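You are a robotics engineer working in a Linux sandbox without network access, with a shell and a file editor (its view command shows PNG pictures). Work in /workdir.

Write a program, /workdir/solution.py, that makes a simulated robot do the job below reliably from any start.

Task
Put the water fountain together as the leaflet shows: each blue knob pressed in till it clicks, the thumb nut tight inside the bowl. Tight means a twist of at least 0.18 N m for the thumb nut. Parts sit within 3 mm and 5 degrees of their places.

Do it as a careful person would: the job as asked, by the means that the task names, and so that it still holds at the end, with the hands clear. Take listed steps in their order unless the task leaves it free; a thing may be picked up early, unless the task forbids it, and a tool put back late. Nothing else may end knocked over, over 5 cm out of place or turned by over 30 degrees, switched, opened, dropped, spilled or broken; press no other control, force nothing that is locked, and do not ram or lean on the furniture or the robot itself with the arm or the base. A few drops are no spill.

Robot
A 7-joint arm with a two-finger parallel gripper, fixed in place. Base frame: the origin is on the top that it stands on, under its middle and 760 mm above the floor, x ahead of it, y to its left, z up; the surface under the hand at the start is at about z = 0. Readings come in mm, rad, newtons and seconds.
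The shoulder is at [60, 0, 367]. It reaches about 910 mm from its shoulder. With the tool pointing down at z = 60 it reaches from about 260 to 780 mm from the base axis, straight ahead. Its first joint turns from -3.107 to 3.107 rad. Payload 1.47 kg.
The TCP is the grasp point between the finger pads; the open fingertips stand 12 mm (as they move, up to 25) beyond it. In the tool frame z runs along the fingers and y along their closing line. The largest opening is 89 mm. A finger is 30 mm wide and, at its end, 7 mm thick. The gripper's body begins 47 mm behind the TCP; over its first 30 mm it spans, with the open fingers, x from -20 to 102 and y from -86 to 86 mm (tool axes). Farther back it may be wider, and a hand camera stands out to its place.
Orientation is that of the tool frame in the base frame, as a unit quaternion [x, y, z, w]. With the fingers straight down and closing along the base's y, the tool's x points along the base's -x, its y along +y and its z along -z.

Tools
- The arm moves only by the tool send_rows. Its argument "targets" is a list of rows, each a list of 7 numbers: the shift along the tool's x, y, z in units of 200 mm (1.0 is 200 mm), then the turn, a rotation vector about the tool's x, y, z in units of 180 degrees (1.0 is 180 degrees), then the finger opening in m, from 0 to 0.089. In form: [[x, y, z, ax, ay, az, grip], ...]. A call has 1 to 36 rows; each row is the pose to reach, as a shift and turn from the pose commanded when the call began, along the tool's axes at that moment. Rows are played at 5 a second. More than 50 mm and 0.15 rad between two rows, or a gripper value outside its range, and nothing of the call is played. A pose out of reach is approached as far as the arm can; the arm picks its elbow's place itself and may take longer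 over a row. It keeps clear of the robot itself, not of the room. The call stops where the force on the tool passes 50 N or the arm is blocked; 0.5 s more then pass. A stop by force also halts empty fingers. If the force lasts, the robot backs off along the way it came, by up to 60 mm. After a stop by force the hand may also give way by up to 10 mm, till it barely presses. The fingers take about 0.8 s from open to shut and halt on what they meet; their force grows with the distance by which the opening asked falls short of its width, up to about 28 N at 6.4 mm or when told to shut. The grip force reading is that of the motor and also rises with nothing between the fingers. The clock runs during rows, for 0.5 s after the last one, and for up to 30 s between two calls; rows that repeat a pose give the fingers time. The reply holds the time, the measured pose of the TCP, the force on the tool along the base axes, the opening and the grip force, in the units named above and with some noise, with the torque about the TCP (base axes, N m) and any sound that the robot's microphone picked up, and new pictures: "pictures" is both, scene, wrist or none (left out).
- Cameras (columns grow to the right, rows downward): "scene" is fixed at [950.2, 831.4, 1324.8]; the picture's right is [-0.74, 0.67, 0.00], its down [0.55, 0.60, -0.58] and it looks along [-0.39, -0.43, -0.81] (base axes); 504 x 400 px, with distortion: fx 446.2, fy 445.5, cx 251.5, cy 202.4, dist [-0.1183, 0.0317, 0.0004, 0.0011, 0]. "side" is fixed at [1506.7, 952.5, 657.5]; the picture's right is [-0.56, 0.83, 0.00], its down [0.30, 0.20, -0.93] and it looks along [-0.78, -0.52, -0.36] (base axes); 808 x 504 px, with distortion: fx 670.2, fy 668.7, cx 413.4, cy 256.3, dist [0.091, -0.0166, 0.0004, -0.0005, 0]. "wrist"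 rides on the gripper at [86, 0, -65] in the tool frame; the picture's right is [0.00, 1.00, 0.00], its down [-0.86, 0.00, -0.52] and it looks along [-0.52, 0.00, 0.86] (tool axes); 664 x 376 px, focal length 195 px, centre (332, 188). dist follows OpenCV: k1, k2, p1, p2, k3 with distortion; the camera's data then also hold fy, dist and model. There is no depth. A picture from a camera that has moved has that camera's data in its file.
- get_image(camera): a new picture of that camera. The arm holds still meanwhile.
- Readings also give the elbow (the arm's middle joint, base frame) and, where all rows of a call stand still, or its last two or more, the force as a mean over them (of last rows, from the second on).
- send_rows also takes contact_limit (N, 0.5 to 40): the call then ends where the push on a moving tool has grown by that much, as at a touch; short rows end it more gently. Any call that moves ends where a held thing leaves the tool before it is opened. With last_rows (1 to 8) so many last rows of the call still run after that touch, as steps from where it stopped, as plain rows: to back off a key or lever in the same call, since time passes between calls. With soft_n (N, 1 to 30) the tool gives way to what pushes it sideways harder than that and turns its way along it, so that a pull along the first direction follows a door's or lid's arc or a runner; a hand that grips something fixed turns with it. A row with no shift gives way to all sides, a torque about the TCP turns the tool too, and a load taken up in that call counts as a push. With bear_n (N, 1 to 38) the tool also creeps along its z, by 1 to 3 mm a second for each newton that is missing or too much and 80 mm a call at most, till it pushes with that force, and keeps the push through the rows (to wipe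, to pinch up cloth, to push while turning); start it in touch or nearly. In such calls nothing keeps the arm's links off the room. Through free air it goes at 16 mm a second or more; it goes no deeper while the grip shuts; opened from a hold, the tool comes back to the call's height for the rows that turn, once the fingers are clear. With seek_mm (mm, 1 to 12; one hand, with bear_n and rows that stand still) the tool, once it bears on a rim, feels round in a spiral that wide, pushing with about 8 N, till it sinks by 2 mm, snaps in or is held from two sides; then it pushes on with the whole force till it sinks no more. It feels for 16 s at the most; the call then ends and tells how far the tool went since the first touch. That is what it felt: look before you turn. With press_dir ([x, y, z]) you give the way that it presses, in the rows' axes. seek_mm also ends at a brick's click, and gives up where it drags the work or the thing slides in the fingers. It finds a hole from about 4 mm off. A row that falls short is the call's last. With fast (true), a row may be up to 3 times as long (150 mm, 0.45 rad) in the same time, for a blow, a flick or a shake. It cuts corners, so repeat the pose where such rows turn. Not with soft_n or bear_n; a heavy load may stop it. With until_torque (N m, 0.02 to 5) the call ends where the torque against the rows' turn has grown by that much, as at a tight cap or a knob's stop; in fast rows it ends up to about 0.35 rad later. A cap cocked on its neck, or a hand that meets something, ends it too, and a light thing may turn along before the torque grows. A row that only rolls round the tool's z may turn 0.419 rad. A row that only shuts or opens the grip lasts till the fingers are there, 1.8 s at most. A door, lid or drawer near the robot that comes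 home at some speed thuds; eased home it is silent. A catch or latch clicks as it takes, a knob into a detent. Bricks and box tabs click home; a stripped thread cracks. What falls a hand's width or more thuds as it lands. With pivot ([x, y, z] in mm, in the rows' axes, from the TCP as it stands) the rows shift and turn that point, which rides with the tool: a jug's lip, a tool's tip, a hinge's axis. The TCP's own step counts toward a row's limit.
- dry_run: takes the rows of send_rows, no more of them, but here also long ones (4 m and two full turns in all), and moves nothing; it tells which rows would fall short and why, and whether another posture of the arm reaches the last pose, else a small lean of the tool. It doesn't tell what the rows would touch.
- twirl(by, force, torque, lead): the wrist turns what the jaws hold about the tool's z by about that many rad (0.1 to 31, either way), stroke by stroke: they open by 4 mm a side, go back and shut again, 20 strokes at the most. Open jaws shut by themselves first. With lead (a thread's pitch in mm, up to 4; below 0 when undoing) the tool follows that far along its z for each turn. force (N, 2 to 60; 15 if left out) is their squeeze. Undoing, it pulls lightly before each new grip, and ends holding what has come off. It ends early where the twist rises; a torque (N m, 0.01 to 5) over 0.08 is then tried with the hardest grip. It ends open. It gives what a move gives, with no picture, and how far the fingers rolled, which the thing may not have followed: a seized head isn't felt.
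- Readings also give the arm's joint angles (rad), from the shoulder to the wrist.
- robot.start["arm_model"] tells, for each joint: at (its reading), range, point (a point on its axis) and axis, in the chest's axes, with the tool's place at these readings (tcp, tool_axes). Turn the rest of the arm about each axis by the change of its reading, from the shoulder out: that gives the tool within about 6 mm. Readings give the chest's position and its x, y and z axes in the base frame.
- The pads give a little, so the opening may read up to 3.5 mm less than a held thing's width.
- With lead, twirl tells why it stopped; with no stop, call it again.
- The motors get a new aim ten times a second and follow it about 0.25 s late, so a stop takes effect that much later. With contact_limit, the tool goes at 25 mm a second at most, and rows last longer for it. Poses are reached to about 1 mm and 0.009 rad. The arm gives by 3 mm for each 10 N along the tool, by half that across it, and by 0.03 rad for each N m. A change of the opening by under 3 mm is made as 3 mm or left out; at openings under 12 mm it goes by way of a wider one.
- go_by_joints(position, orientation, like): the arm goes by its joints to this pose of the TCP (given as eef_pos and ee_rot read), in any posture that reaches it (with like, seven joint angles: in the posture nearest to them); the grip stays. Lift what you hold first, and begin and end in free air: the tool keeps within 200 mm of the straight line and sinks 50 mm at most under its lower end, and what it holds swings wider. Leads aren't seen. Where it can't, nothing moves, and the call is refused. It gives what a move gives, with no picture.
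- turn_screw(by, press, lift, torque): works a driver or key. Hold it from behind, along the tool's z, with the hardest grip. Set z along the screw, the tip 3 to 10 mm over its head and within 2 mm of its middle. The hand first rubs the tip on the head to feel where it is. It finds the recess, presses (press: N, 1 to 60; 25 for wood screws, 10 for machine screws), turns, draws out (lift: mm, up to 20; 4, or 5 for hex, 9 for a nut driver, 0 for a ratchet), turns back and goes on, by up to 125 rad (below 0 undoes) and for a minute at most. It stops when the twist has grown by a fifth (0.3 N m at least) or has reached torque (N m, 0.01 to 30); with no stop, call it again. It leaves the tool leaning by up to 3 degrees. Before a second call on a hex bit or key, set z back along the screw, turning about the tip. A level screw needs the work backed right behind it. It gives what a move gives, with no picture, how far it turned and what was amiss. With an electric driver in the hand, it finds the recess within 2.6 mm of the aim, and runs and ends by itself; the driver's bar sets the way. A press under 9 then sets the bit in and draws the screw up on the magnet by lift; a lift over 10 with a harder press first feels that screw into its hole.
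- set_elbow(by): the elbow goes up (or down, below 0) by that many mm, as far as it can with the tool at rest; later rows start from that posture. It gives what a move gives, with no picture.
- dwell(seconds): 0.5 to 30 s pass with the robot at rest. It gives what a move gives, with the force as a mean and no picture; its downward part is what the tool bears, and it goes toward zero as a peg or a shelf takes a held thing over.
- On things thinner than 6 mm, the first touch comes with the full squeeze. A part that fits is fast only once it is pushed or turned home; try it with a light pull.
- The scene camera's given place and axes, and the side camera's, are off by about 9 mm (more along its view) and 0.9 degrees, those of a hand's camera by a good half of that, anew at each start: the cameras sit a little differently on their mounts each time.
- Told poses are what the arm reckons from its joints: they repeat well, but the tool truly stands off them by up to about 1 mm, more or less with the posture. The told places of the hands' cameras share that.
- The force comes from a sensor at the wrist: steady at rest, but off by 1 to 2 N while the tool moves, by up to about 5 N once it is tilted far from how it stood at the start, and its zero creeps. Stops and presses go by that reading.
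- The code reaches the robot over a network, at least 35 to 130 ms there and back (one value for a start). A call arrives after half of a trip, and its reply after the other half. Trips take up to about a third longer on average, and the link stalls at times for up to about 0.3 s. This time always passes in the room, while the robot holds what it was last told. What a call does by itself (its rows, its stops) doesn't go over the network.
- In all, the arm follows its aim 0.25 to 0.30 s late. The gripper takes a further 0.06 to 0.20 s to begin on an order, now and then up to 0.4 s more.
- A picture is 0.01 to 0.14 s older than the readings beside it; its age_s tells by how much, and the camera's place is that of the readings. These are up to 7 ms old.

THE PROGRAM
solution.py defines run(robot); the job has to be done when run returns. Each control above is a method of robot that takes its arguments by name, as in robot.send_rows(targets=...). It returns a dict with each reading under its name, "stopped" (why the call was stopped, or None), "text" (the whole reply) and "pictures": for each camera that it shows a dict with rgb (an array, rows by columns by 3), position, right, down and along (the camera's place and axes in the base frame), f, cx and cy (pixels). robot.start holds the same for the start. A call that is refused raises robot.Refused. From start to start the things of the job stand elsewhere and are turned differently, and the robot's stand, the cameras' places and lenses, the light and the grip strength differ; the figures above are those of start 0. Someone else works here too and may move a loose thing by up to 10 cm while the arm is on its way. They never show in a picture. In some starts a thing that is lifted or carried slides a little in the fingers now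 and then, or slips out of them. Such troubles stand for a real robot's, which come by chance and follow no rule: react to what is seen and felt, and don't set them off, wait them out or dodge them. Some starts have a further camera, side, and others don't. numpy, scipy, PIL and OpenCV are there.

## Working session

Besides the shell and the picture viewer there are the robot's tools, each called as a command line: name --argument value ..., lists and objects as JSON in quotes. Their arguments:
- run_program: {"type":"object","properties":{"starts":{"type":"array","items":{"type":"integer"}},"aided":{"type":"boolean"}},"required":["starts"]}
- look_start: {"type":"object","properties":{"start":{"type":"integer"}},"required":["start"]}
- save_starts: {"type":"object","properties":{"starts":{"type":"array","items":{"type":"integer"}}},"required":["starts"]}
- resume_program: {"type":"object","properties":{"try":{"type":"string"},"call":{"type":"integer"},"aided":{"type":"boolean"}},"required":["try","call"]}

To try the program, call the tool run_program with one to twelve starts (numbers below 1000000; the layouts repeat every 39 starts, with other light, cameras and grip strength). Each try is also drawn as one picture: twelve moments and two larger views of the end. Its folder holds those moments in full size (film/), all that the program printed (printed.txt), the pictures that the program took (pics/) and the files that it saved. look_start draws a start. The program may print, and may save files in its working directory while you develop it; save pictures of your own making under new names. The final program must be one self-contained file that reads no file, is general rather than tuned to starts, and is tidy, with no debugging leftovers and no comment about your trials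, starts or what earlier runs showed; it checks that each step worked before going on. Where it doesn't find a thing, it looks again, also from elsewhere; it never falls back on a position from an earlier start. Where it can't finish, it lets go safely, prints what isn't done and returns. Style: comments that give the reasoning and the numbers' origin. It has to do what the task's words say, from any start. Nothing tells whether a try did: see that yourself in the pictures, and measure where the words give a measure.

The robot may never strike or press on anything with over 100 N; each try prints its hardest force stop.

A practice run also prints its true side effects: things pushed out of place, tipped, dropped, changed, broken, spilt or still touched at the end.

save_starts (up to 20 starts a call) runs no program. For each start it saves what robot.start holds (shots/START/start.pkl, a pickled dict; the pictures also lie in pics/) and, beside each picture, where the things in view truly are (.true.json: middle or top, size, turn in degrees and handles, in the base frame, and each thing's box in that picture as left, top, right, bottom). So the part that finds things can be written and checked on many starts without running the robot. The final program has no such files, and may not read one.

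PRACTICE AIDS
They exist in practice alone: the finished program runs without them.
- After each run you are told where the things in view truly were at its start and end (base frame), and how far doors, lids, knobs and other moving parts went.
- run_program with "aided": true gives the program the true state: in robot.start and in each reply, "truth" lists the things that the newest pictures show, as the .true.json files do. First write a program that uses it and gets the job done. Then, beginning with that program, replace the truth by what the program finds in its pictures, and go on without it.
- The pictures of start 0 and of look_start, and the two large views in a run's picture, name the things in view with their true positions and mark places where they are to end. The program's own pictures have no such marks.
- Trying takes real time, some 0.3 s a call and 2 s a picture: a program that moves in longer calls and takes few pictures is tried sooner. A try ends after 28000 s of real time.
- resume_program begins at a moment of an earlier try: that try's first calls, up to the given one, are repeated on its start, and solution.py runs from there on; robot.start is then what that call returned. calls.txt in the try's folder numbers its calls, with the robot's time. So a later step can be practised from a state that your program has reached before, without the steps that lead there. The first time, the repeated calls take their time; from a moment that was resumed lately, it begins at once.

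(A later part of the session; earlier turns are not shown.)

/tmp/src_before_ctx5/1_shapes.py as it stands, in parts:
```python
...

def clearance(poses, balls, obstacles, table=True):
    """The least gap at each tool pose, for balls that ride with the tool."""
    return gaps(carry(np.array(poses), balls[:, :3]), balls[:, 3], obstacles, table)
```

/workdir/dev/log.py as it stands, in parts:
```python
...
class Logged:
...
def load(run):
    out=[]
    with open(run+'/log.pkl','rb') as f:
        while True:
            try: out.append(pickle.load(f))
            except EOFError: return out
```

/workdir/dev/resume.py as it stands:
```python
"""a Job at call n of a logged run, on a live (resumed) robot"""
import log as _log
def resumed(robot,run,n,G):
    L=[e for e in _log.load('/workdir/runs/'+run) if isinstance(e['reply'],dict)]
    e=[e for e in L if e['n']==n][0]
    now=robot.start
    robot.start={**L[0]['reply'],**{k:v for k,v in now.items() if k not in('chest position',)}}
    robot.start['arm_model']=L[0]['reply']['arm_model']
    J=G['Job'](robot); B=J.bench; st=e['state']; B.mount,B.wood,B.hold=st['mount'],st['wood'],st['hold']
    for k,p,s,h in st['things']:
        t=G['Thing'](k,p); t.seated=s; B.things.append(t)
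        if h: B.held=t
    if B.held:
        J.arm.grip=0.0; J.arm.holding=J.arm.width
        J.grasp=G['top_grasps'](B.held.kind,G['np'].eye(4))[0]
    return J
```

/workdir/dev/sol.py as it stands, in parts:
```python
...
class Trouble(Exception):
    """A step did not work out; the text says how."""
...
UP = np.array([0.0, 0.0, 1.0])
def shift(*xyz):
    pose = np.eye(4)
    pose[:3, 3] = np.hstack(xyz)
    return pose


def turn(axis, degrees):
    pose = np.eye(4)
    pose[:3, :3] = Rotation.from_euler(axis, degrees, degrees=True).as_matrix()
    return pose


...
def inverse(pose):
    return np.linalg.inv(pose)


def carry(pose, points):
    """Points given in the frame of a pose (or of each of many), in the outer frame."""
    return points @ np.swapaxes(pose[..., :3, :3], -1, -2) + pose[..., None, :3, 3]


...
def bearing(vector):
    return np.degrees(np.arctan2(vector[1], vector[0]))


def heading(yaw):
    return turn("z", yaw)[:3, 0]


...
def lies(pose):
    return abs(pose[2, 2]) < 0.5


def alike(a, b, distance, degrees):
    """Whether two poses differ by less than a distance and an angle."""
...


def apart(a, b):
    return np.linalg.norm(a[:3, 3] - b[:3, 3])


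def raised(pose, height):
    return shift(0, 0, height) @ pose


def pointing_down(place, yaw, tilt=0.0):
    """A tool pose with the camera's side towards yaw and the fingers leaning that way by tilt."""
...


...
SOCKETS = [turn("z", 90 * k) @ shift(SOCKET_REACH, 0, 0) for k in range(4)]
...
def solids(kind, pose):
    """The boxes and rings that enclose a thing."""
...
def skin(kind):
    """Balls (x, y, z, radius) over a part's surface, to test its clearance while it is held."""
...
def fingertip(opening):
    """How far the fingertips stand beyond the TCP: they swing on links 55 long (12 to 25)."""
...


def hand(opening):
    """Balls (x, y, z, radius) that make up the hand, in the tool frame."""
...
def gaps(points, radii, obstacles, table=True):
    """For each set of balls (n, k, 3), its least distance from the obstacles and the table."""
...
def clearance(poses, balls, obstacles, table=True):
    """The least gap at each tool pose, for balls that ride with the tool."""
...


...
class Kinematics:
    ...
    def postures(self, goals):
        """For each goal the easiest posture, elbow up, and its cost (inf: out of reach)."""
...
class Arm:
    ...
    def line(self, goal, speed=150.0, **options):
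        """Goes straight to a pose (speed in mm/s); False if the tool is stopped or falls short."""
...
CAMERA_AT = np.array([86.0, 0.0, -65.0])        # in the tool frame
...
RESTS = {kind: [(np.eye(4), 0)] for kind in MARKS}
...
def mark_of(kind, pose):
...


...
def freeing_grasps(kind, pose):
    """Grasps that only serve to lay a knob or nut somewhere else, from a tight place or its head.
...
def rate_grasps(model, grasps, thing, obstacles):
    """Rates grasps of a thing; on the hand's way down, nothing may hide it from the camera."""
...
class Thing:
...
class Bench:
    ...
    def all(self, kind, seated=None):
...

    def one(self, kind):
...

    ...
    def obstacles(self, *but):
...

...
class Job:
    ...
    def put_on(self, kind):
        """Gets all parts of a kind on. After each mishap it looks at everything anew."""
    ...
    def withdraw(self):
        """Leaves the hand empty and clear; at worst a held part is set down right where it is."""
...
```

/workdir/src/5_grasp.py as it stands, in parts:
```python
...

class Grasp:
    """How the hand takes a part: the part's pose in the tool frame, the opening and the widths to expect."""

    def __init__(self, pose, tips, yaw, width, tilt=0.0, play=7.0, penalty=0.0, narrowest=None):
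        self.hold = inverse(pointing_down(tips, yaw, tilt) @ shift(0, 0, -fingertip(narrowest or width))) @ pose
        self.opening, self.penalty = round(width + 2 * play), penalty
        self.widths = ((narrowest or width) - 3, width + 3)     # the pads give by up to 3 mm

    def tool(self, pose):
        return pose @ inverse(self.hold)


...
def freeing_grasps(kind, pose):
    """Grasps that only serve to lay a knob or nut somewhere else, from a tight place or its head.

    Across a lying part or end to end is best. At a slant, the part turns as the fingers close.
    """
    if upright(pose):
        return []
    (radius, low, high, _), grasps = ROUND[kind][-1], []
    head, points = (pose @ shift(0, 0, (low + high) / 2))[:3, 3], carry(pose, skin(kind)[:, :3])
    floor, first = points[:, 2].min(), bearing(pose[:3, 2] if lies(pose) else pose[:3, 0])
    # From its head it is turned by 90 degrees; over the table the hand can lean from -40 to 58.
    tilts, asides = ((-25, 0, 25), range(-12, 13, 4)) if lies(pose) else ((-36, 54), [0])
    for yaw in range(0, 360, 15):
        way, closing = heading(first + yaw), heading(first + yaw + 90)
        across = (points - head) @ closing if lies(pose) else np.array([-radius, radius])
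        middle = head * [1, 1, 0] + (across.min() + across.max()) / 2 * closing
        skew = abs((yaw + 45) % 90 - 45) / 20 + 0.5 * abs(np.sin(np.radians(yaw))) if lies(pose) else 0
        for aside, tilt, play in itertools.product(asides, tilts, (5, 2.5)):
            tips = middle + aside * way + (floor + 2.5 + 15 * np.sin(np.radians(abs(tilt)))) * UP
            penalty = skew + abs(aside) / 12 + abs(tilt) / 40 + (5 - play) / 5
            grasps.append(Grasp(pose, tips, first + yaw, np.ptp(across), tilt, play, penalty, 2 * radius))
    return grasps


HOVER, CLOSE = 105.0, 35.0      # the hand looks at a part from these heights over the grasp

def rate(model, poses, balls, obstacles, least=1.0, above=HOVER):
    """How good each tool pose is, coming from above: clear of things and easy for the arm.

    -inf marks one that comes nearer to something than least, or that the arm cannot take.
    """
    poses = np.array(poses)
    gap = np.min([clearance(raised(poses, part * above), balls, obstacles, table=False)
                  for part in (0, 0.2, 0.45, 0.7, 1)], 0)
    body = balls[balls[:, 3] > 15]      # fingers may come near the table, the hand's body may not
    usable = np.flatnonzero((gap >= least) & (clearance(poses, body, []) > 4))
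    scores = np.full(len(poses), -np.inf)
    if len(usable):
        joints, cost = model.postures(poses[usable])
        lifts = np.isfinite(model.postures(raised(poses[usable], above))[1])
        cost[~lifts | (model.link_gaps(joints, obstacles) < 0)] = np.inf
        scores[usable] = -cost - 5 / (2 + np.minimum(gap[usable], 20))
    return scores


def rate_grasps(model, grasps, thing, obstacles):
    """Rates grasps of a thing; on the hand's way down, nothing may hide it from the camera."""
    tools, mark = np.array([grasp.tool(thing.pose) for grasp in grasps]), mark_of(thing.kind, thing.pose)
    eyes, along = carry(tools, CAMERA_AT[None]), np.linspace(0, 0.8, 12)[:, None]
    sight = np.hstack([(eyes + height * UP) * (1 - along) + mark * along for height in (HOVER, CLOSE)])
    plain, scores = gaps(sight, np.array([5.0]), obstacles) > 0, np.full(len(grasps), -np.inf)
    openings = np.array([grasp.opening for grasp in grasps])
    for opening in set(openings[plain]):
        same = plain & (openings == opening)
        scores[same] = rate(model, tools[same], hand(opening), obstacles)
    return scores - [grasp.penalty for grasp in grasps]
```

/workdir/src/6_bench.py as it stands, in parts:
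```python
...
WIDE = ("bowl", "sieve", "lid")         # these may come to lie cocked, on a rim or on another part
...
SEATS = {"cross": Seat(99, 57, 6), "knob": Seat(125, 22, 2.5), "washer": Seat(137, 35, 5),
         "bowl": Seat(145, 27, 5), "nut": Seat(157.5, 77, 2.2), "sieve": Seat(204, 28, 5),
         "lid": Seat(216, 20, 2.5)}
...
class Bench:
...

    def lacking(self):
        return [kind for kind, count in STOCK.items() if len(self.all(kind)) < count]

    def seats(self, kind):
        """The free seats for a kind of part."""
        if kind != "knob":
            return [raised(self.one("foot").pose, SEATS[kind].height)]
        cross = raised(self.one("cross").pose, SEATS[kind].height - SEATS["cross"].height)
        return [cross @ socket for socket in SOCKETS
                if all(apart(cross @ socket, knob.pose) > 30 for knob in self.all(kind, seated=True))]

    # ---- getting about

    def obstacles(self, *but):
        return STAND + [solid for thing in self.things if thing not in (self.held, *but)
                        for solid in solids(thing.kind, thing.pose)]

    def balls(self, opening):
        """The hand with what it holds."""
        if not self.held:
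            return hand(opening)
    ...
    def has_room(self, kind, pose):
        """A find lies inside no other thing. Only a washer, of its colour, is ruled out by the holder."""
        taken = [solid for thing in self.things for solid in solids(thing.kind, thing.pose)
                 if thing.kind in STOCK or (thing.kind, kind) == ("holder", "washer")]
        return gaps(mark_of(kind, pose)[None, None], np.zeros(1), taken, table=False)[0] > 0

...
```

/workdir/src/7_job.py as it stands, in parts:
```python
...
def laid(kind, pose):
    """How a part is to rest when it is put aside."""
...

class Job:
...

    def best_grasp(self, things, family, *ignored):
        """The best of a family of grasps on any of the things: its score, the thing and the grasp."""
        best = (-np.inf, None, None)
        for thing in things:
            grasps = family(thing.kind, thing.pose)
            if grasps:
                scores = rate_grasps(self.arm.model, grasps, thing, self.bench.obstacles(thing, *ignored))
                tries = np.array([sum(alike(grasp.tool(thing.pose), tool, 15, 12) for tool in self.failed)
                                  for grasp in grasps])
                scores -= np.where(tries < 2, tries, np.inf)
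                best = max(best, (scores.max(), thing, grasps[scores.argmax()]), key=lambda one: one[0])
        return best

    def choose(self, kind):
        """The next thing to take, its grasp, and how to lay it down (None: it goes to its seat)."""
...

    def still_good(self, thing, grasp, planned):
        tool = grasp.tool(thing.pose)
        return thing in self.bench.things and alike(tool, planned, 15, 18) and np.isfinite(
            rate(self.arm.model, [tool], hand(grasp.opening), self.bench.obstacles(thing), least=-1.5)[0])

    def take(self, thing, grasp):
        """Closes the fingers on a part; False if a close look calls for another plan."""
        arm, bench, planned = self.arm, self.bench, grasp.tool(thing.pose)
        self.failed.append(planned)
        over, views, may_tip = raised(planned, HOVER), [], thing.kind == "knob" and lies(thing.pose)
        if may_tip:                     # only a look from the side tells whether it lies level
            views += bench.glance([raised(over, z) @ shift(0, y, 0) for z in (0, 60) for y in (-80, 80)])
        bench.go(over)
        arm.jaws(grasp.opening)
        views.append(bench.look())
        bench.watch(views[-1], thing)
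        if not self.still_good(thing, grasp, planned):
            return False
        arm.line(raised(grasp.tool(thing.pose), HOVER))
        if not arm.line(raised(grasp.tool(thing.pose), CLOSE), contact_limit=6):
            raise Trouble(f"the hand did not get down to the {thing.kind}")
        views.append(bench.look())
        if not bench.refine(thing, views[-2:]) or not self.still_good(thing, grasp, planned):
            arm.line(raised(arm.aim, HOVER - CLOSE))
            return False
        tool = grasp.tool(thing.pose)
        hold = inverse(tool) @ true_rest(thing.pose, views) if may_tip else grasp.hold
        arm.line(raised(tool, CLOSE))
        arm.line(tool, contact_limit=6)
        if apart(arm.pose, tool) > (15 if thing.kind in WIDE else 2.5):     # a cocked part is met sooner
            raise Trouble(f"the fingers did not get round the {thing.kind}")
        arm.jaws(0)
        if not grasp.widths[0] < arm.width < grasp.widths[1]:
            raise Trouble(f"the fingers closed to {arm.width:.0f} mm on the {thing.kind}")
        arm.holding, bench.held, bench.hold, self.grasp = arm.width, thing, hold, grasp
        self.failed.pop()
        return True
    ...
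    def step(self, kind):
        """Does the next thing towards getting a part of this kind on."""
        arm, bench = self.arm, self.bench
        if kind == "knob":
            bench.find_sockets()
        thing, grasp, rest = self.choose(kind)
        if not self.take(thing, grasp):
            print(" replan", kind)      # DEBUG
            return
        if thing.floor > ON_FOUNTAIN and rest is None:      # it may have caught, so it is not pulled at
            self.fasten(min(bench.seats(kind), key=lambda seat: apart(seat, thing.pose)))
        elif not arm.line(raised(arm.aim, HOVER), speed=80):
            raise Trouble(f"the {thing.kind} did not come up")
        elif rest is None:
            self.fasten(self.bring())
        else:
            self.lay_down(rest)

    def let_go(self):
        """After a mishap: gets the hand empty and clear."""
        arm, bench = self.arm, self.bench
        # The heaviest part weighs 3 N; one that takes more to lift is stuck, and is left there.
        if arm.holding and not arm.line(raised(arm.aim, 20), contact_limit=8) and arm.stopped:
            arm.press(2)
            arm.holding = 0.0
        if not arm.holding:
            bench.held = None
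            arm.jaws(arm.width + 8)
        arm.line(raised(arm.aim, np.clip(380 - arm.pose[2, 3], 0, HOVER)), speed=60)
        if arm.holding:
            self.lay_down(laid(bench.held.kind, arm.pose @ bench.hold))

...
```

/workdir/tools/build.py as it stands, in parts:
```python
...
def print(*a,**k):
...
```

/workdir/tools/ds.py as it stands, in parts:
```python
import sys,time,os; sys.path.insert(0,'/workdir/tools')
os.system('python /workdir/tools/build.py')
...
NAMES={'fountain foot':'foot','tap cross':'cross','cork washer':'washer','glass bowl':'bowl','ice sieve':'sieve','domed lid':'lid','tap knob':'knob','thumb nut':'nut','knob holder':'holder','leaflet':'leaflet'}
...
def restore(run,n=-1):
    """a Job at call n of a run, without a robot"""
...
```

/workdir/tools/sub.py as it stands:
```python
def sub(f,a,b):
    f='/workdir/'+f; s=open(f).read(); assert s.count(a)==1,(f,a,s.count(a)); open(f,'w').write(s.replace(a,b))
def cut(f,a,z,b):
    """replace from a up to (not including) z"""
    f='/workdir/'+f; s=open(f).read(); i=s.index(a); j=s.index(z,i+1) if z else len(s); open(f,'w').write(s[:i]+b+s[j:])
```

```bash
cd /workdir && cp -r src /tmp/src_before_aslant && cat > /tmp/e1.py <<'EOF'
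import sys; sys.path.insert(0,'/workdir/tools')
from sub import *
f='src/5_grasp.py'
sub(f,'''class Grasp:
    """How the hand takes a part: the part's pose in the tool frame, the opening and the widths to expect."""

    def __init__(self, pose, tips, yaw, width, tilt=0.0, play=7.0, penalty=0.0, narrowest=None):
        self.hold = inverse(pointing_down(tips, yaw, tilt) @ shift(0, 0, -fingertip(narrowest or width))) @ pose
        self.opening, self.penalty = round(width + 2 * play), penalty
        self.widths = ((narrowest or width) - 3, width + 3)     # the pads give by up to 3 mm

    def tool(self, pose):
        return pose @ inverse(self.hold)
''','''HOVER, CLOSE = 105.0, 35.0      # the hand looks at a part from this far back from the grasp


def drawn_back(pose, way):
    """Back along the fingers, by enough to get them out from under the cross, and then up."""
    return raised(pose @ shift(0, 0, -1.5 * min(way, CLOSE)), max(way - CLOSE, 0))


class Grasp:
    """How the hand takes a part: the part's pose in the tool frame, the widths and the way back."""

    def __init__(self, pose, tips, yaw, width, tilt=0.0, play=7.0, penalty=0.0, narrowest=None, back=raised):
        tool = pointing_down(tips, yaw, tilt) @ shift(0, 0, -fingertip(narrowest or width))
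        self.hold, self.opening = inverse(tool) @ pose, round(width + 2 * play)
        self.widths = ((narrowest or width) - 3, width + 3)     # the pads give by up to 3 mm
        self.penalty, self.back = penalty, back

    def tool(self, pose, way=0.0):
        return self.back(pose @ inverse(self.hold), way)
''')
cut(f,'''    # From its head it is turned by 90''','''def rate(model''','''    # Over the table the hand can lean from -40 to 58. From its head, a part is turned by 90.
    # On a lying one, leaning fingers reach ahead so that their lowest corner is beside its middle.
    stances = [(-36, 0, 0), (54, 0, 0)]
    if lies(pose):
        stances = [(0, 0, aside) for aside in range(-12, 13, 4)] + [
            (tilt, np.copysign(11, tilt), aside) for tilt in (-36, -20, 25, 54) for aside in (-3, 0, 3)]
    for yaw in range(0, 360, 15):
        way, closing = heading(first + yaw), heading(first + yaw + 90)
        across = (points - head) @ closing if lies(pose) else np.array([-radius, radius])
        middle = head * [1, 1, 0] + (across.min() + across.max()) / 2 * closing
        skew = abs((yaw + 45) % 90 - 45) / 20 + 0.5 * abs(np.sin(np.radians(yaw))) if lies(pose) else 0
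        for (tilt, ahead, aside), play in itertools.product(stances, (5, 2.5)):
            tips = middle + (ahead + aside) * way + (floor + 2.5 + 15 * np.sin(np.radians(abs(tilt)))) * UP
            penalty = skew + abs(aside) / 12 + abs(tilt) / 40 + (5 - play) / 5
            grasps.append(Grasp(pose, tips, first + yaw, np.ptp(across), tilt, play, penalty,
                                2 * radius, drawn_back))
    return grasps


''')
sub(f,'least=1.0, above=HOVER):','least=1.0, above=HOVER, back=raised):')
sub(f,'clearance(raised(poses, part * above), balls','clearance(back(poses, part * above), balls')
sub(f,'model.postures(raised(poses[usable], above))','model.postures(back(poses[usable], above))')
sub(f,'''    eyes, along = carry(tools, CAMERA_AT[None]), np.linspace(0, 0.8, 12)[:, None]
    sight = np.hstack([(eyes + height * UP) * (1 - along) + mark * along for height in (HOVER, CLOSE)])
''','''    back, along = grasps[0].back, np.linspace(0, 0.8, 12)[:, None]
    sight = np.hstack([carry(back(tools, way), CAMERA_AT[None]) * (1 - along) + mark * along
                       for way in (HOVER, CLOSE)])
''')
sub(f,'hand(opening), obstacles)\n    return scores -','hand(opening), obstacles, back=back)\n    return scores -')
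f='src/7_job.py'
sub(f,'''            rate(self.arm.model, [tool], hand(grasp.opening), self.bench.obstacles(thing), least=-1.5)[0])''',
'''            rate(self.arm.model, [tool], hand(grasp.opening), self.bench.obstacles(thing),
                 least=-1.5, back=grasp.back)[0])''')
sub(f,'over, views, may_tip = raised(planned, HOVER), [],','over, views, may_tip = grasp.back(planned, HOVER), [],')
sub(f,'''        arm.line(raised(grasp.tool(thing.pose), HOVER))
        if not arm.line(raised(grasp.tool(thing.pose), CLOSE), contact_limit=6):''','''        arm.line(grasp.tool(thing.pose, HOVER))
        if not arm.line(grasp.tool(thing.pose, CLOSE), contact_limit=6):''')
sub(f,'        arm.line(raised(tool, CLOSE))\n','        arm.line(grasp.back(tool, CLOSE))\n')
sub(f,'''        elif not arm.line(raised(arm.aim, HOVER), speed=80):
''','''        elif not all(arm.line(grasp.tool(thing.pose, way), speed=80) for way in (CLOSE, HOVER)):
''')
sub(f,'''        arm.line(raised(arm.aim, np.clip(380''','''        if arm.pose[2, 3] < 60:         # down on the table, the fingers may be under the cross
            arm.line(drawn_back(arm.aim, CLOSE), speed=60)
        arm.line(raised(arm.aim, np.clip(380''')
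EOF
python /tmp/e1.py && python tools/build.py dev && cat > /tmp/u5.py <<'EOF'
import sys; sys.path.insert(0,'/workdir/tools')
from ds import *
J=restore('/workdir/runs/042_start444',330); B=J.bench
t0=time.time(); th,g,rest=J.choose('knob'); T=g.tool(th.pose); print(th.kind,T[:3,3].round(),np.degrees(np.arcsin(T[2,0])),bearing(T[:3,0])-bearing(th.pose[:3,2]),g.opening,g.penalty,time.time()-t0)
foot=B.one('foot'); cross=B.one('cross')
base=[foot,cross]
knobs=[Thing('knob',raised(cross.pose,26)@s) for s in SOCKETS]
for k in knobs:k.seated=True
bowl=Thing('bowl',raised(foot.pose,145)); bowl.seated=True
t0=time.time()
for kind,extra in (('knob',[]),('nut',[bowl])):
  for r in (88,95,103):
    row=''
    for th in (0,8):
        n=''
        for yaw in (0,60,120,180,240,300):
            p=cross.pose@turn('z',th+90)@shift(r+6*(kind=='nut'),0,-99)@turn('z',yaw)@RESTS[kind][0][0]
            if gaps(carry(p,skin(kind)[:,:3])[None],np.zeros(1),solids('foot',foot.pose),False)[0]<0: n+='      '; continue
            t=Thing(kind,p); B.things=base+knobs+extra+[t]
            s,_,g=J.best_grasp([t],freeing_grasps)
            n+='%6.1f'%s
        row+=n+' | '
    print(kind,r,row,round(time.time()-t0))
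EOF
python /tmp/u5.py
```

```text
knob [330. 171.  29.] 53.99999999999999 -224.99999999999997 45 4.2035533905932745 2.327545404434204
knob 88         -inf  -inf  -inf  -inf  -inf |         -inf  -inf  -inf  -inf  -inf |  18
knob 95         -inf  -inf  -inf  -inf  -inf |         -inf  -inf  -inf  -inf  -inf |  37
knob 103   -inf  -inf  -inf  -inf  -inf  -inf |   -3.5  -4.3  -3.0  -3.5  -3.8  -3.3 |  62
nut 88                                      |                                      |  62
nut 95   -1.6  -2.9  -inf  -inf  -inf  -2.5 |   -1.5  -3.1  -3.5  -inf  -inf  -3.4 |  87
nut 103   -1.3  -1.8  -3.3  -inf  -3.1  -1.4 |   -1.3  -2.5  -2.4  -inf  -3.2  -2.0 |  113
```

```bash
cd /workdir && grep -n "drawn_back" src/*.py | head && cat > /tmp/u6.py <<'EOF'
import sys; sys.path.insert(0,'/workdir/tools')
from ds import *
J=restore('/workdir/runs/042_start444',330); B=J.bench
foot=B.one('foot'); cross=B.one('cross')
base=[foot,cross]
knobs=[Thing('knob',raised(cross.pose,26)@s) for s in SOCKETS]
for k in knobs:k.seated=True
for r,yaw in ((88,120),(95,180),(103,60)):
    p=cross.pose@turn('z',90)@shift(r,0,-99)@turn('z',yaw)@RESTS['knob'][0][0]
    t=Thing('knob',p); B.things=base+knobs+[t]; obs=B.obstacles(t)
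    G=freeing_grasps('knob',p); tools=np.array([g.tool(p) for g in G]); mark=mark_of('knob',p); along=np.linspace(0,.8,12)[:,None]
    op=np.array([g.opening for g in G])
    for w in (0,21,35,47,73,105):
        P=drawn_back(tools,w); gap=np.zeros(len(G))
        for o in set(op): gap[op==o]=clearance(P[op==o],hand(o),obs,table=False)
        if w==0: ok=gap>=1
        ok&=gap>=1
        s=gaps(carry(P,CAMERA_AT[None])*(1-along)+mark*along,np.array([5.]),obs)>0
        print(r,w,ok.sum(),(ok&s).sum(),sorted({round(np.degrees(np.arcsin(T[2,0]))) for T in tools[ok]}))
EOF
python /tmp/u6.py
```

```text
src/5_grasp.py:8:def drawn_back(pose, way):
src/5_grasp.py:86:                                2 * radius, drawn_back))
src/7_job.py:302:            arm.line(drawn_back(arm.aim, CLOSE), speed=60)
88 0 0 0 []
88 21 0 0 []
88 35 0 0 []
88 47 0 0 []
88 73 0 0 []
88 105 0 0 []
95 0 0 0 []
95 21 0 0 []
95 35 0 0 []
95 47 0 0 []
95 73 0 0 []
95 105 0 0 []
103 0 0 0 []
103 21 0 0 []
103 35 0 0 []
103 47 0 0 []
103 73 0 0 []
103 105 0 0 []
```

```bash
cd /workdir && cat > /tmp/mv.py <<'EOF'
import sys; sys.path.insert(0,'/workdir/tools')
from ds import *
for run in sorted(glob.glob('/workdir/runs/0[234]*_start*')):
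    try: L=[e for e in load(run) if isinstance(e['reply'],dict)]
    except Exception as x: continue
    if 'truth' not in L[0]['reply'] or len(L)<200: continue
    last={}; touched=[]; out=[]
    for e in L:
        r=e['reply']; p=np.array(r['eef_pos'])
        if p[2]<75 or r['width']<1: touched.append((e['n'],p))
        seated=[t[0] for t in e.get('state',{}).get('things',[]) if t[2]]
        T=r.get('truth') or []
        if not r.get('pictures'): continue
        for name in {t['name'] for t in T}:
            k=NAMES[name]
            if k=='other': continue
            C=[np.array(t['centre']) for t in T if t['name']==name]
            if k=='knob':
                known=last.setdefault(k,[])
                for c in C:
                    if c[2]>40: continue
                    if not any(np.linalg.norm(c-o)<8 for o in known):
                        if len(known)>=4 and not any(np.linalg.norm(q[:2]-c[:2])<160 for n,q in touched if n>e['n']-60): out.append((k,e['n'],round(r['t']),len(seated),c.round()[:2]))
                        known.append(c)
                continue
            c=C[0]
            if k in last:
                n0,c0=last[k]
                if np.linalg.norm(c-c0)>12 and abs(c[2]-c0[2])<3 and c[2]<90 and not any(np.linalg.norm(q[:2]-c0[:2])<70 for n,q in touched if n>=n0-3):
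                    out.append((k,(n0,e['n']),round(r['t']),len(seated),(c-c0).round()[:2]))
            last[k]=(e['n'],c)
    print(run[-12:],out)
EOF
python /tmp/mv.py 2>&1 | sed 's/array//g' | cut -c1-200
```

```text
Traceback (most recent call last):
  File "/tmp/mv.py", line 11, in <module>
    seated=[t[0] for t in e.get('state',{}).get('things',[]) if t[2]]
                          ^^^^^^^^^^^^^^^^^^^^^
AttributeError: 'NoneType' object has no attribute 'get'
```

```bash
cd /workdir && sed -i "s/e.get('state',{}).get/(e.get('state') or {}).get/" /tmp/mv.py && python /tmp/mv.py 2>&1 | sed 's/array//g' | cut -c1-200
```

```text
020_start119 []
020_start129 [('knob', 211, 381, 2, ([547., 182.]))]
021_start130 []
021_start137 [('foot', (23, 28), 48, 1, ([76., -8.]))]
022_start196 []
022_start199 []
022_start200 []
022_start205 []
022_start206 []
022_start209 []
023_start196 [('foot', (23, 30), 49, 0, ([ 59., -68.]))]
023_start211 []
023_start212 []
023_start213 []
024_start214 []
024_start215 []
024_start216 []
025_start234 []
025_start237 [('knob', 123, 203, 3, ([ 91., 401.]))]
025_start240 []
025_start241 []
025_start242 []
025_start249 []
026_start235 []
026_start250 []
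026_start251 []
026_start252 [('cross', (47, 50), 90, 1, ([ 42., -29.]))]
026_start253 []
026_start255 []
027_start264 []
027_start265 []
027_start266 [('knob', 240, 395, 5, ([632., 422.]))]
027_start267 [('knob', 370, 626, 4, ([ 256., -113.]))]
027_start268 []
027_start274 []
028_start266 []
028_start267 []
028_start269 []
028_start270 []
028_start271 []
028_start272 []
029_start275 []
029_start276 []
029_start295 []
030_start266 []
030_start300 [('foot', (23, 30), 53, 0, ([-56.,   0.]))]
030_start301 []
030_start302 []
030_start303 []
030_start304 []
031_start312 [('cross', (45, 48), 81, 1, ([ 31., -83.]))]
031_start313 []
031_start314 []
031_start316 []
031_start317 []
031_start318 [('lid', (147, 150), 261, 4, ([70., 17.]))]
034_start314 []
034_start316 []
034_start319 []
034_start320 []
039_start399 []
039_start400 [('lid', (611, 614), 1180, 10, ([-93., -13.]))]
039_start401 []
039_start402 [('bowl', (229, 232), 434, 7, ([-36.,  37.]))]
039_start403 []
039_start404 []
041_start410 []
041_start413 []
041_start414 []
041_start415 []
041_start416 []
041_start440 [('cross', (47, 50), 89, 1, ([ 48., -40.]))]
042_start444 [('foot', (23, 30), 51, 0, ([-46.,  41.]))]
042_start445 []
042_start446 []
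042_start447 []
042_start448 []
042_start450 []
```

```bash
cd /workdir && cat > /tmp/u7.py <<'EOF'
import sys; sys.path.insert(0,'/workdir/tools')
from ds import *
J=restore('/workdir/runs/042_start444',330); B=J.bench
foot=B.one('foot'); cross=B.one('cross')
base=[foot,cross]
knobs=[Thing('knob',raised(cross.pose,26)@s) for s in SOCKETS]
for k in knobs:k.seated=True
for withk in (0,1):
 for r in (88,95,103):
  row=''
  for yaw in (30,60,90,120,150,180):
    p=cross.pose@turn('z',90)@shift(r,0,-99)@turn('z',yaw)@RESTS['knob'][0][0]
    t=Thing('knob',p); B.things=base+knobs*withk+[t]; obs=B.obstacles(t)
    head=mark_of('knob',p)*[1,1,0]; first=bearing(p[:3,2])
    for tilt in (58,-40):
        best=-99
        for y in (0,180):
            for a in range(-12,13,2):
                g=Grasp(p,head+np.copysign(1,tilt)*a*heading(first+y)+(2+15*np.sin(np.radians(abs(tilt))))*UP,first+y,22.6,tilt,5)
                T=g.tool(p)
                if min(clearance([drawn_back(T,w) for w in (0,20,35,60,105)],hand(g.opening),obs,False))>1: best=max(best,a)
        row+='%4d'%best
    row+=' |'
  print(withk,r,row)
EOF
python /tmp/u7.py
```

```text
0 88   -2  -6 | -99 -99 | -99 -99 |  -8 -99 |  -2  -6 |  -2  -4 |
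0 95    4   2 | -99 -99 | -99 -99 |   2  -8 |   4   2 |   4   2 |
0 103   10  10 | -99   6 |   0   2 |   6   6 |  10  10 |  12  10 |
1 88   -4  -6 | -99 -99 | -99 -99 |  -8 -99 |  -4  -6 |  -4  -4 |
1 95    2   2 | -99 -99 | -99 -99 |   0  -8 |   2   2 |   2   2 |
1 103    8  10 | -99   6 |   0   2 |   4   6 |   8  10 |  10  10 |
```

```bash
cd /workdir && cat > /tmp/e2.py <<'EOF'
import sys; sys.path.insert(0,'/workdir/tools')
from sub import *
f='src/7_job.py'
cut(f,'    def best_grasp(self','    def still_good(','''    def best_grasp(self, things, family, obstacles=None):
        """The best of a family of grasps on any of the things: its score, the thing and the grasp."""
        best = (-np.inf, None, None)
        for thing in things:
            grasps = family(thing.kind, thing.pose)
            if grasps:
                scores = rate_grasps(self.arm.model, grasps, thing, (obstacles or self.bench.obstacles)(thing))
                tries = np.array([sum(alike(grasp.tool(thing.pose), tool, 15, 12) for tool in self.failed)
                                  for grasp in grasps])
                scores -= np.where(tries < 2, tries, np.inf)
                best = max(best, (scores.max(), thing, grasps[scores.argmax()]), key=lambda one: one[0])
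        return best

    def any_grasp(self, things, obstacles=None):
        """One of the things and a grasp that does for laying it aside, or None."""
        for family in (top_grasps, freeing_grasps):
            _, thing, grasp = self.best_grasp(things, family, obstacles)
            if thing:
                return thing, grasp, laid(thing.kind, thing.pose)
        return None

    def overshadowed(self):
        """The loose parts that the fingers could not get at with the cross and its knobs on."""
        bench = self.bench
        seat, loose = bench.seats("cross")[0], bench.loose()
        built = bench.obstacles(*loose) + solids("cross", seat) + solids("cross", raised(seat, 22))
        return [thing for thing in loose if apart(thing.pose, seat) < 200 and thing.kind != "cross"
                and not self.any_grasp([thing], lambda _: built)]

    def choose(self, kind):
        """The next thing to take, its grasp, and how to lay it down (None: it goes to its seat)."""
        bench, things = self.bench, self.bench.all(kind, seated=False)
        if plan := kind == "cross" and self.any_grasp(self.overshadowed()):
            return plan
        # The nut has to be turned from above, so a lying one is first stood on the table.
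        for family, rest in ((top_grasps, None), (leaning_grasps, np.eye(4) if kind == "nut" else None),
                             (freeing_grasps, RESTS[kind][0][0])):
            _, thing, grasp = self.best_grasp(things, family)
            if thing:                   # what may lie cocked on the fountain is levelled on the table
                return thing, grasp, np.eye(4) if kind in WIDE and thing.floor else rest
        # Each of them is hemmed in, so the nearest other part that opens a way is moved aside.
        for other in sorted(bench.loose(), key=lambda other: min(apart(other.pose, t.pose) for t in things)):
            plan = self.any_grasp([other])
            if plan and self.any_grasp(things, lambda thing: bench.obstacles(thing, other)):
                return plan
        self.failed.clear()
        raise Trouble(f"the fingers cannot get at the {kind}")

''')
sub('src/6_bench.py','''    def lacking(self):''','''    def loose(self):
        return [thing for thing in self.things if thing.kind in SEATS and not thing.seated]

    def lacking(self):''')
EOF
python /tmp/e2.py && python --version && python tools/build.py dev && cat /tmp/t2.py; python tools/tr.py runs/042_start444 20 60 | cut -c1-120 | grep -n "choose\|take\|survey" | head -5; sed -n 20,62p runs/042_start444/calls.txt | cut -c1-100 | head -5
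```

```text
Python 3.13.15
import sys; sys.path.insert(0,'/workdir/tools')
from ds import *
W=pickle.load(open('/workdir/dev/worlds.pkl','rb'))
for s in range(39):
    M=Kinematics(pickle.load(open(f'/workdir/shots/{s}/start.pkl','rb')))
    w=[list(x) for x in W[s]]; foot=[p for k,p in w if k=='foot'][0]; out=[]
    def best(i,fam,skip=()):
        k,p=w[i]; G=fam(k,p)
        if not G: return -np.inf
        obs=STAND+[o for j,(kk,pp) in enumerate(w) if j!=i and j not in skip and pp is not None for o in solids(kk,pp)]
        return rate_grasps(M,G,Thing(k,p),obs).max()
    t=time.time()
    for kind,z in (('cross',99),('knob',125),('washer',137),('bowl',145),('nut',149),('sieve',204),('lid',216)):
        todo=[i for i,(k,p) in enumerate(w) if k==kind]; n=0
        while todo:
            for name,fam in (('T',top_grasps),('L',leaning_grasps),('F',freeing_grasps)):
                sc=[best(i,fam) for i in todo]
                if np.isfinite(max(sc)): break
            i=todo.pop(int(np.argmax(sc)))
            if not np.isfinite(max(sc)):
                why=[w[j][0] for j in range(len(w)) if j!=i and max(best(i,f,(j,)) for f in (top_grasps,freeing_grasps))>-np.inf]
                out.append(f'{kind}:NONE{w[i][1][:2,3].round()}{why}')
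            elif name=='F' or max(sc)<-1.8: out.append(f'{kind}:{name}{max(sc):.1f}')
            w[i][1]=foot@(SOCKETS[n] if kind=='knob' else np.eye(4))@shift(0,0,z); n+=1
    out and print(s,round(time.time()-t),*out,flush=True)
20 31.2 s go_by_joints
21 32.9 s go_by_joints
22 33.8 s send_rows
23 34.6 s send_rows
24 42.8 s send_rows
```

```bash
cd /workdir && python - <<'EOF'
import sys; sys.path.insert(0,'/workdir/tools')
from sub import *
sub('src/7_job.py','''        if plan := kind == "cross" and self.any_grasp(self.overshadowed()):
            return plan
''','''        plan = self.any_grasp(self.overshadowed()) if kind == "cross" else None
        if plan:
            return plan
''')
EOF
python tools/tr.py runs/042_start444 28 110 | cut -c1-100 | grep "take" | head -3
cat > /tmp/u8.py <<'EOF'
import sys; sys.path.insert(0,'/workdir/tools')
from ds import *
W=pickle.load(open('/workdir/dev/worlds.pkl','rb'))
L=[e for e in load('/workdir/runs/042_start444') if isinstance(e['reply'],dict)]
n=[e['n'] for e in L if 'take' in str(e['stack'])][0]
J=restore('/workdir/runs/042_start444',n); t=time.time(); print(n,[(x.kind,x.pose[:3,3].round()) for x in J.overshadowed()],time.time()-t)
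for s in range(39):
    class R: start=pickle.load(open(f'/workdir/shots/{s}/start.pkl','rb')); Refused=KeyError
    J=Job(R); J.bench.things=[Thing(k,p) for k,p in W[s]]
    t=time.time(); o=J.overshadowed(); print(s,[x.kind for x in o],round(time.time()-t,1),end=' | ')
EOF
python /tmp/u8.py
```

```text
89 146s take.go.travel  [421.5 -74.9 188.7] F [ 0.4 -0.4  0.3] w 88.8  
90 148s take.go.travel  [ 446.6 -217.   152.8] F [ 0.  -0.2  0.6] w 88.8  
91 150s take.jaws.send  [ 446.  -216.2  153.2] F [-0.1 -0.4  0.4] w 58.0  
89 [] 4.997140645980835
0 [] 0.2 | 1 [] 0.2 | 2 [] 2.8 | 3 [] 3.0 | 4 [] 3.2 | 5 [] 3.2 | 6 [] 0.2 | 7 [] 0.0 | 8 [] 2.8 | 9 [] 0.0 | 10 [] 0.2 | 11 [] 0.0 | 12 [] 0.2 | 13 [] 3.1 | 14 [] 0.2 | 15 [] 3.0 | 16 [] 0.2 | 17 [] 2.6 | 18 [] 0.0 | 19 [] 0.2 | 20 [] 2.8 | 21 [] 2.8 | 22 [] 2.8 | 23 [] 2.8 | 24 [] 2.4 | 25 [] 2.0 | 26 [] 2.8 | 27 [] 0.2 | 28 [] 0.0 | 29 [] 2.9 | 30 [] 0.2 | 31 [] 2.8 | 32 [] 0.0 | 33 [] 0.0 | 34 [] 0.2 | 35 [] 0.2 | 36 [] 2.6 | 37 [] 0.0 | 38 [] 2.8 | 
```

```bash
cd /workdir && cat > /tmp/e3.py <<'EOF'
import sys; sys.path.insert(0,'/workdir/tools')
from sub import *
f='src/7_job.py'
sub(f,'def best_grasp(self, things, family, obstacles=None):','def best_grasp(self, things, family, *ignored):')
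sub(f,'(obstacles or self.bench.obstacles)(thing))','self.bench.obstacles(thing, *ignored))')
sub(f,'def any_grasp(self, things, obstacles=None):','def any_grasp(self, things, *ignored):')
sub(f,'self.best_grasp(things, family, obstacles)','self.best_grasp(things, family, *ignored)')
cut(f,'    def overshadowed(self):','    def choose(self','')
sub(f,'self.overshadowed()','bench.overshadowed()')
sub(f,'self.any_grasp(things, lambda thing: bench.obstacles(thing, other))','self.any_grasp(things, other)')
sub('src/6_bench.py','''    # ---- getting about
''','''    def overshadowed(self):
        """The loose parts that the cross would keep the hand from: it needs 50 mm, or 25 if it can lean."""
        cross = solids("cross", raised(self.one("foot").pose, -25))
        return [thing for thing in self.loose() if thing.kind != "cross" and
                gap_at(mark_of(thing.kind, thing.pose) * [1, 1, 0], cross) < (25 if lies(thing.pose) else 50)]

    # ---- getting about
''')
sub('src/6_bench.py','return gaps(mark_of(kind, pose)[None, None], np.zeros(1), taken, table=False)[0] > 0','return gap_at(mark_of(kind, pose), taken) > 0')
sub('src/1_shapes.py','''def clearance(poses''','''def gap_at(point, obstacles):
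    return gaps(point[None, None], np.zeros(1), obstacles, table=False)[0]


def clearance(poses''')
EOF
python /tmp/e3.py; sed -i 's/J.overshadowed/J.bench.overshadowed/g' /tmp/u8.py; python /tmp/u8.py
```

```text
89 [('knob', array([344., 142.,  11.]))] 0.0034301280975341797
0 [] 0.0 | 1 [] 0.0 | 2 [] 0.0 | 3 [] 0.0 | 4 [] 0.0 | 5 [] 0.0 | 6 [] 0.0 | 7 [] 0.0 | 8 [] 0.0 | 9 [] 0.0 | 10 [] 0.0 | 11 [] 0.0 | 12 [] 0.0 | 13 [] 0.0 | 14 [] 0.0 | 15 [] 0.0 | 16 [] 0.0 | 17 [] 0.0 | 18 [] 0.0 | 19 [] 0.0 | 20 [] 0.0 | 21 [] 0.0 | 22 [] 0.0 | 23 [] 0.0 | 24 [] 0.0 | 25 [] 0.0 | 26 [] 0.0 | 27 [] 0.0 | 28 [] 0.0 | 29 [] 0.0 | 30 [] 0.0 | 31 [] 0.0 | 32 [] 0.0 | 33 [] 0.0 | 34 [] 0.0 | 35 [] 0.0 | 36 [] 0.0 | 37 [] 0.0 | 38 [] 0.0 | 
```

```bash
cd /workdir && cat > dev/exp_res.py <<'EOF'

from resume import resumed
def run(robot):
    job=resumed(Logged(robot),'042_start444',328,globals())
    print(job.put_on('knob'))
    job.withdraw()
EOF
python tools/build.py exp dev/exp_res.py; cat tools/build.py; head -3 runs/042_start444/calls.txt; sed -n 326,330p runs/042_start444/calls.txt
```

```text
"""build.py [final|dev|exp FILE]: joins src/*.py into dev/sol.py, and writes solution.py"""
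import sys,glob
src=''.join(open(f).read() for f in sorted(glob.glob('/workdir/src/[0-9]_*.py'))).rstrip('\n')+'\n'
open('/workdir/dev/sol.py','w').write(src)
src=src+'''
_print=print
def print(*a,**k):
    if not str(a[0]).startswith(' '): _print(*a,**k)
    with open('debug.txt','a') as f: _print(*a,file=f)
''' if sys.argv[1:] and sys.argv[1]!='final' else src
mode=sys.argv[1] if len(sys.argv)>1 else None
if mode=='final': open('/workdir/solution.py','w').write(''.join(l for l in src.splitlines(True) if '# DEBUG' not in l))
elif mode=='dev':
    open('/workdir/solution.py','w').write(src+'''
import sys; sys.path.insert(0,'/workdir/dev')
from log import Logged
_run=run
def run(robot): _run(Logged(robot))
''')
elif mode=='exp': open('/workdir/solution.py','w').write(src+"\nimport sys; sys.path.insert(0,'/workdir/dev')\nfrom log import Logged\n"+open(sys.argv[2]).read())
1 1.8 s go_by_joints
2 3.6 s go_by_joints
3 5.5 s go_by_joints
326 562.3 s go_by_joints
327 563.5 s send_rows
328 564.3 s send_rows
329 565.9 s send_rows
330 566.9 s go_by_joints
```

resume_program --try "042_start444" --call 328 --aided true

```text
start 444: the program ran to its end; ended at 755 s after 109 calls; force stops 0; side effects: none; picture: runs/043_start444/film.png
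truly, at the start (base frame, mm): fountain foot middle [361.0, 6.0, 80.0], turned 88.0 degrees; tap cross middle [447.0, -217.0, 19.0], turned 148.0 degrees; cork washer middle [395.0, -260.0, 4.0], turned 92.0 degrees; glass bowl middle [245.0, -330.0, 38.0], turned 90.0 degrees; ice sieve middle [385.0, 325.0, 16.0], turned 90.0 degrees; domed lid middle [430.0, 162.0, 33.0], turned 90.0 degrees; tap knob middle [254.0, 213.0, 12.0], turned -16.0 degrees; tap knob middle [333.0, 153.0, 12.0], turned -49.0 degrees; tap knob middle [390.0, 431.0, 12.0], turned 34.0 degrees; tap knob middle [286.0, 471.0, 12.0], turned -136.0 degrees; thumb nut middle [347.0, -414.0, 16.0], turned 176.0 degrees
truly, at the end (base frame, mm): fountain foot middle [315.0, 47.0, 80.0], turned 87.0 degrees; tap cross middle [316.0, 47.0, 118.0], turned 177.0 degrees; cork washer middle [395.0, -260.0, 4.0], turned 92.0 degrees; glass bowl middle [245.0, -330.0, 38.0], turned 90.0 degrees; ice sieve middle [385.0, 325.0, 16.0], turned 90.0 degrees; domed lid middle [430.0, 162.0, 33.0], turned 90.0 degrees; tap knob middle [408.0, 42.0, 142.0], turned 27.0 degrees; tap knob middle [224.0, 52.0, 142.0], turned 116.0 degrees; tap knob middle [311.0, -45.0, 142.0], turned 0.0 degrees; tap knob middle [321.0, 139.0, 142.0], turned 71.0 degrees; thumb nut middle [347.0, -414.0, 16.0], turned 176.0 degrees; knob holder middle [279.0, 349.0, 10.0], turned -180.0 degrees
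True
```

```bash
cd /workdir && python tools/tr.py runs/043_start444 0 110 | cut -c1-130 | grep -v "look_from\|travel" | head -50; python tools/build.py dev
```

```text
0 564s   [245.  156.5 136.5] F [ 0.1 -0.5  0.6] w 34.8  
14 588s take.jaws.send  [328.1 213.5 129.9] F [ 0.8 -0.5  0.5] w 44.8  
15 589s take.look.send  [328.1 213.5 129.9] F [ 0.8 -0.5  0.5] w 44.8  foot[-0.4 -0.9 -0. ] t0 y0.5
16 591s take.line.send  [330.9 214.5 129.8] F [ 0.4 -0.6  0.7] w 44.8  
17 596s take.line.send {'contact_limit': 6} [330.1 213.9  59.9] F [ 0.5 -0.7  0.6] w 44.8  
18 597s take.look.send  [330.2 214.1  60.2] F [ 0.6 -0.6  0.5] w 44.8  foot[-0.4 -0.9 -0. ] t0 y0.5
19 598s take.line.send  [331.9 214.8  59.9] F [ 0.8 -0.8  0.7] w 44.8  
20 602s take.line.send {'contact_limit': 6} [330.7 172.1  29. ] F [ 0.4 -0.4  0.3] w 44.8  
21 604s take.jaws.send  [330.8 172.2  28.9] F [ 0.4 -0.4  0.3] w 27.2  
22 605s <genexpr>.line.send  [331.9 214.8  60.8] F [ 0.8 -0.4  0.1] w 27.2  
23 607s <genexpr>.line.send  [331.6 214.  130.3] F [ 0.5 -0.6  0.1] w 27.2  
32 627s lower.line.send {'contact_limit': 4} [ 546.5 -117.2   34. ] F [-0.3 -0.7  1.3] w 27.2 stopped in row 36: the force on the 
33 629s release.jaws.send  [ 546.8 -117.3   34.5] F [ 0.2 -1.7  2.6] w 44.8  
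34 631s release.line.send  [ 546.1 -117.6  138.6] F [ 0.3 -0.9  0.7] w 44.8  
46 648s take.jaws.send  [ 556.  -115.7  135.8] F [ 0.3 -0.9  0.6] w 34.8  
47 649s take.look.send  [ 556.  -115.7  135.8] F [ 0.4 -0.8  0.6] w 34.8  foot[-0.4 -0.9 -0. ] t0 y0.4
48 650s take.line.send  [ 553.9 -127.8  135.5] F [ 0.3 -0.2  0.9] w 34.8  
49 656s take.line.send {'contact_limit': 6} [ 553.5 -129.    66. ] F [ 0.5 -0.7  0.9] w 34.8  
50 656s take.look.send  [ 553.5 -129.    66.1] F [ 0.5 -0.7  1. ] w 34.8  foot[-0.4 -0.9 -0. ] t0 y0.4
51 658s take.line.send  [ 553.  -128.3  136.6] F [ 0.2 -1.1  0.3] w 34.8  
67 682s take.jaws.send  [ 554.9 -133.   135.7] F [ 0.2 -0.5  0.5] w 34.8  
68 683s take.look.send  [ 554.9 -133.   135.8] F [ 0.2 -0.5  0.5] w 34.8  foot[-0.4 -0.9 -0. ] t0 y0.5
84 708s take.jaws.send  [ 550.5 -145.2  133.1] F [ 0.2 -0.4  0.6] w 34.8  
85 709s take.look.send  [ 550.5 -145.2  133.1] F [ 0.2 -0.3  0.6] w 34.8  foot[-0.4 -0.9 -0. ] t0 y0.4
86 710s take.line.send  [ 550.5 -145.3  133.1] F [-0.2 -0.5  0.4] w 34.8  
87 715s take.line.send {'contact_limit': 6} [ 550.9 -145.2   63.1] F [ 0.4 -0.6  0.9] w 34.8  
88 716s take.look.send  [ 550.8 -145.2   63. ] F [ 0.2 -0.5  0.7] w 34.8  foot[-0.4 -0.9 -0. ] t0 y0.4
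89 717s take.line.send  [ 551.8 -144.5   63.2] F [ 0.2 -0.6  0.4] w 34.8  
90 720s take.line.send {'contact_limit': 6} [ 551.  -144.8   28.3] F [ 0.4 -0.3  0.6] w 34.8  
91 721s take.jaws.send  [ 550.9 -144.8   28.3] F [ 0.4 -0.3  0.7] w 22.0  
92 722s <genexpr>.line.send  [ 551.3 -143.9   63. ] F [ 0.1 -0.7  0.6] w 22.0  
93 724s <genexpr>.line.send  [ 550.9 -144.8  133. ] F [-0.1 -0.5  0.1] w 22.0  
100 738s lower.line.send {'contact_limit': 4} [227.   65.3 157.1] F [-0.3  0.   2.3] w 22.0 stopped in row 17: the force on the to
101 741s settle.press.send {'bear_n': 7} [226.9  65.2 156.8] F [-0.7 -0.3  6. ] w 22.0  
102 741s arrived.look.send  [226.9  65.2 156.8] F [-0.7 -0.3  6.1] w 22.0  foot[-0.4 -0.9 -0. ] t0 y0.4 *knob[ 0.  -1.1 -0.3] t0
103 744s click.press.send {'bear_n': 10} [226.9  65.3 155.8] F [-0.4 -0.3  8.8] w 22.0  
104 747s click.press.send {'bear_n': 14} [226.6  65.4 154.6] F [-1.4 -0.1 12.6] w 22.4 heard: snap 
105 749s release.jaws.send  [226.5  65.5 156. ] F [ 0.4 -0.4  1. ] w 34.8  
106 750s release.line.send  [227.5  65.1 181.3] F [ 0.6 -0.3  0.4] w 34.8  
107 751s fasten.line.send  [227.5  64.8 203.2] F [ 0.6 -0.1  0.3] w 34.8  
108 753s let_go.jaws.send  [227.6  65.  203.1] F [ 0.4 -0.2  0.5] w 42.8  
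109 755s let_go.line.send  [227.5  64.4 308.5] F [ 0.3 -0.3  0.8] w 42.8  
```

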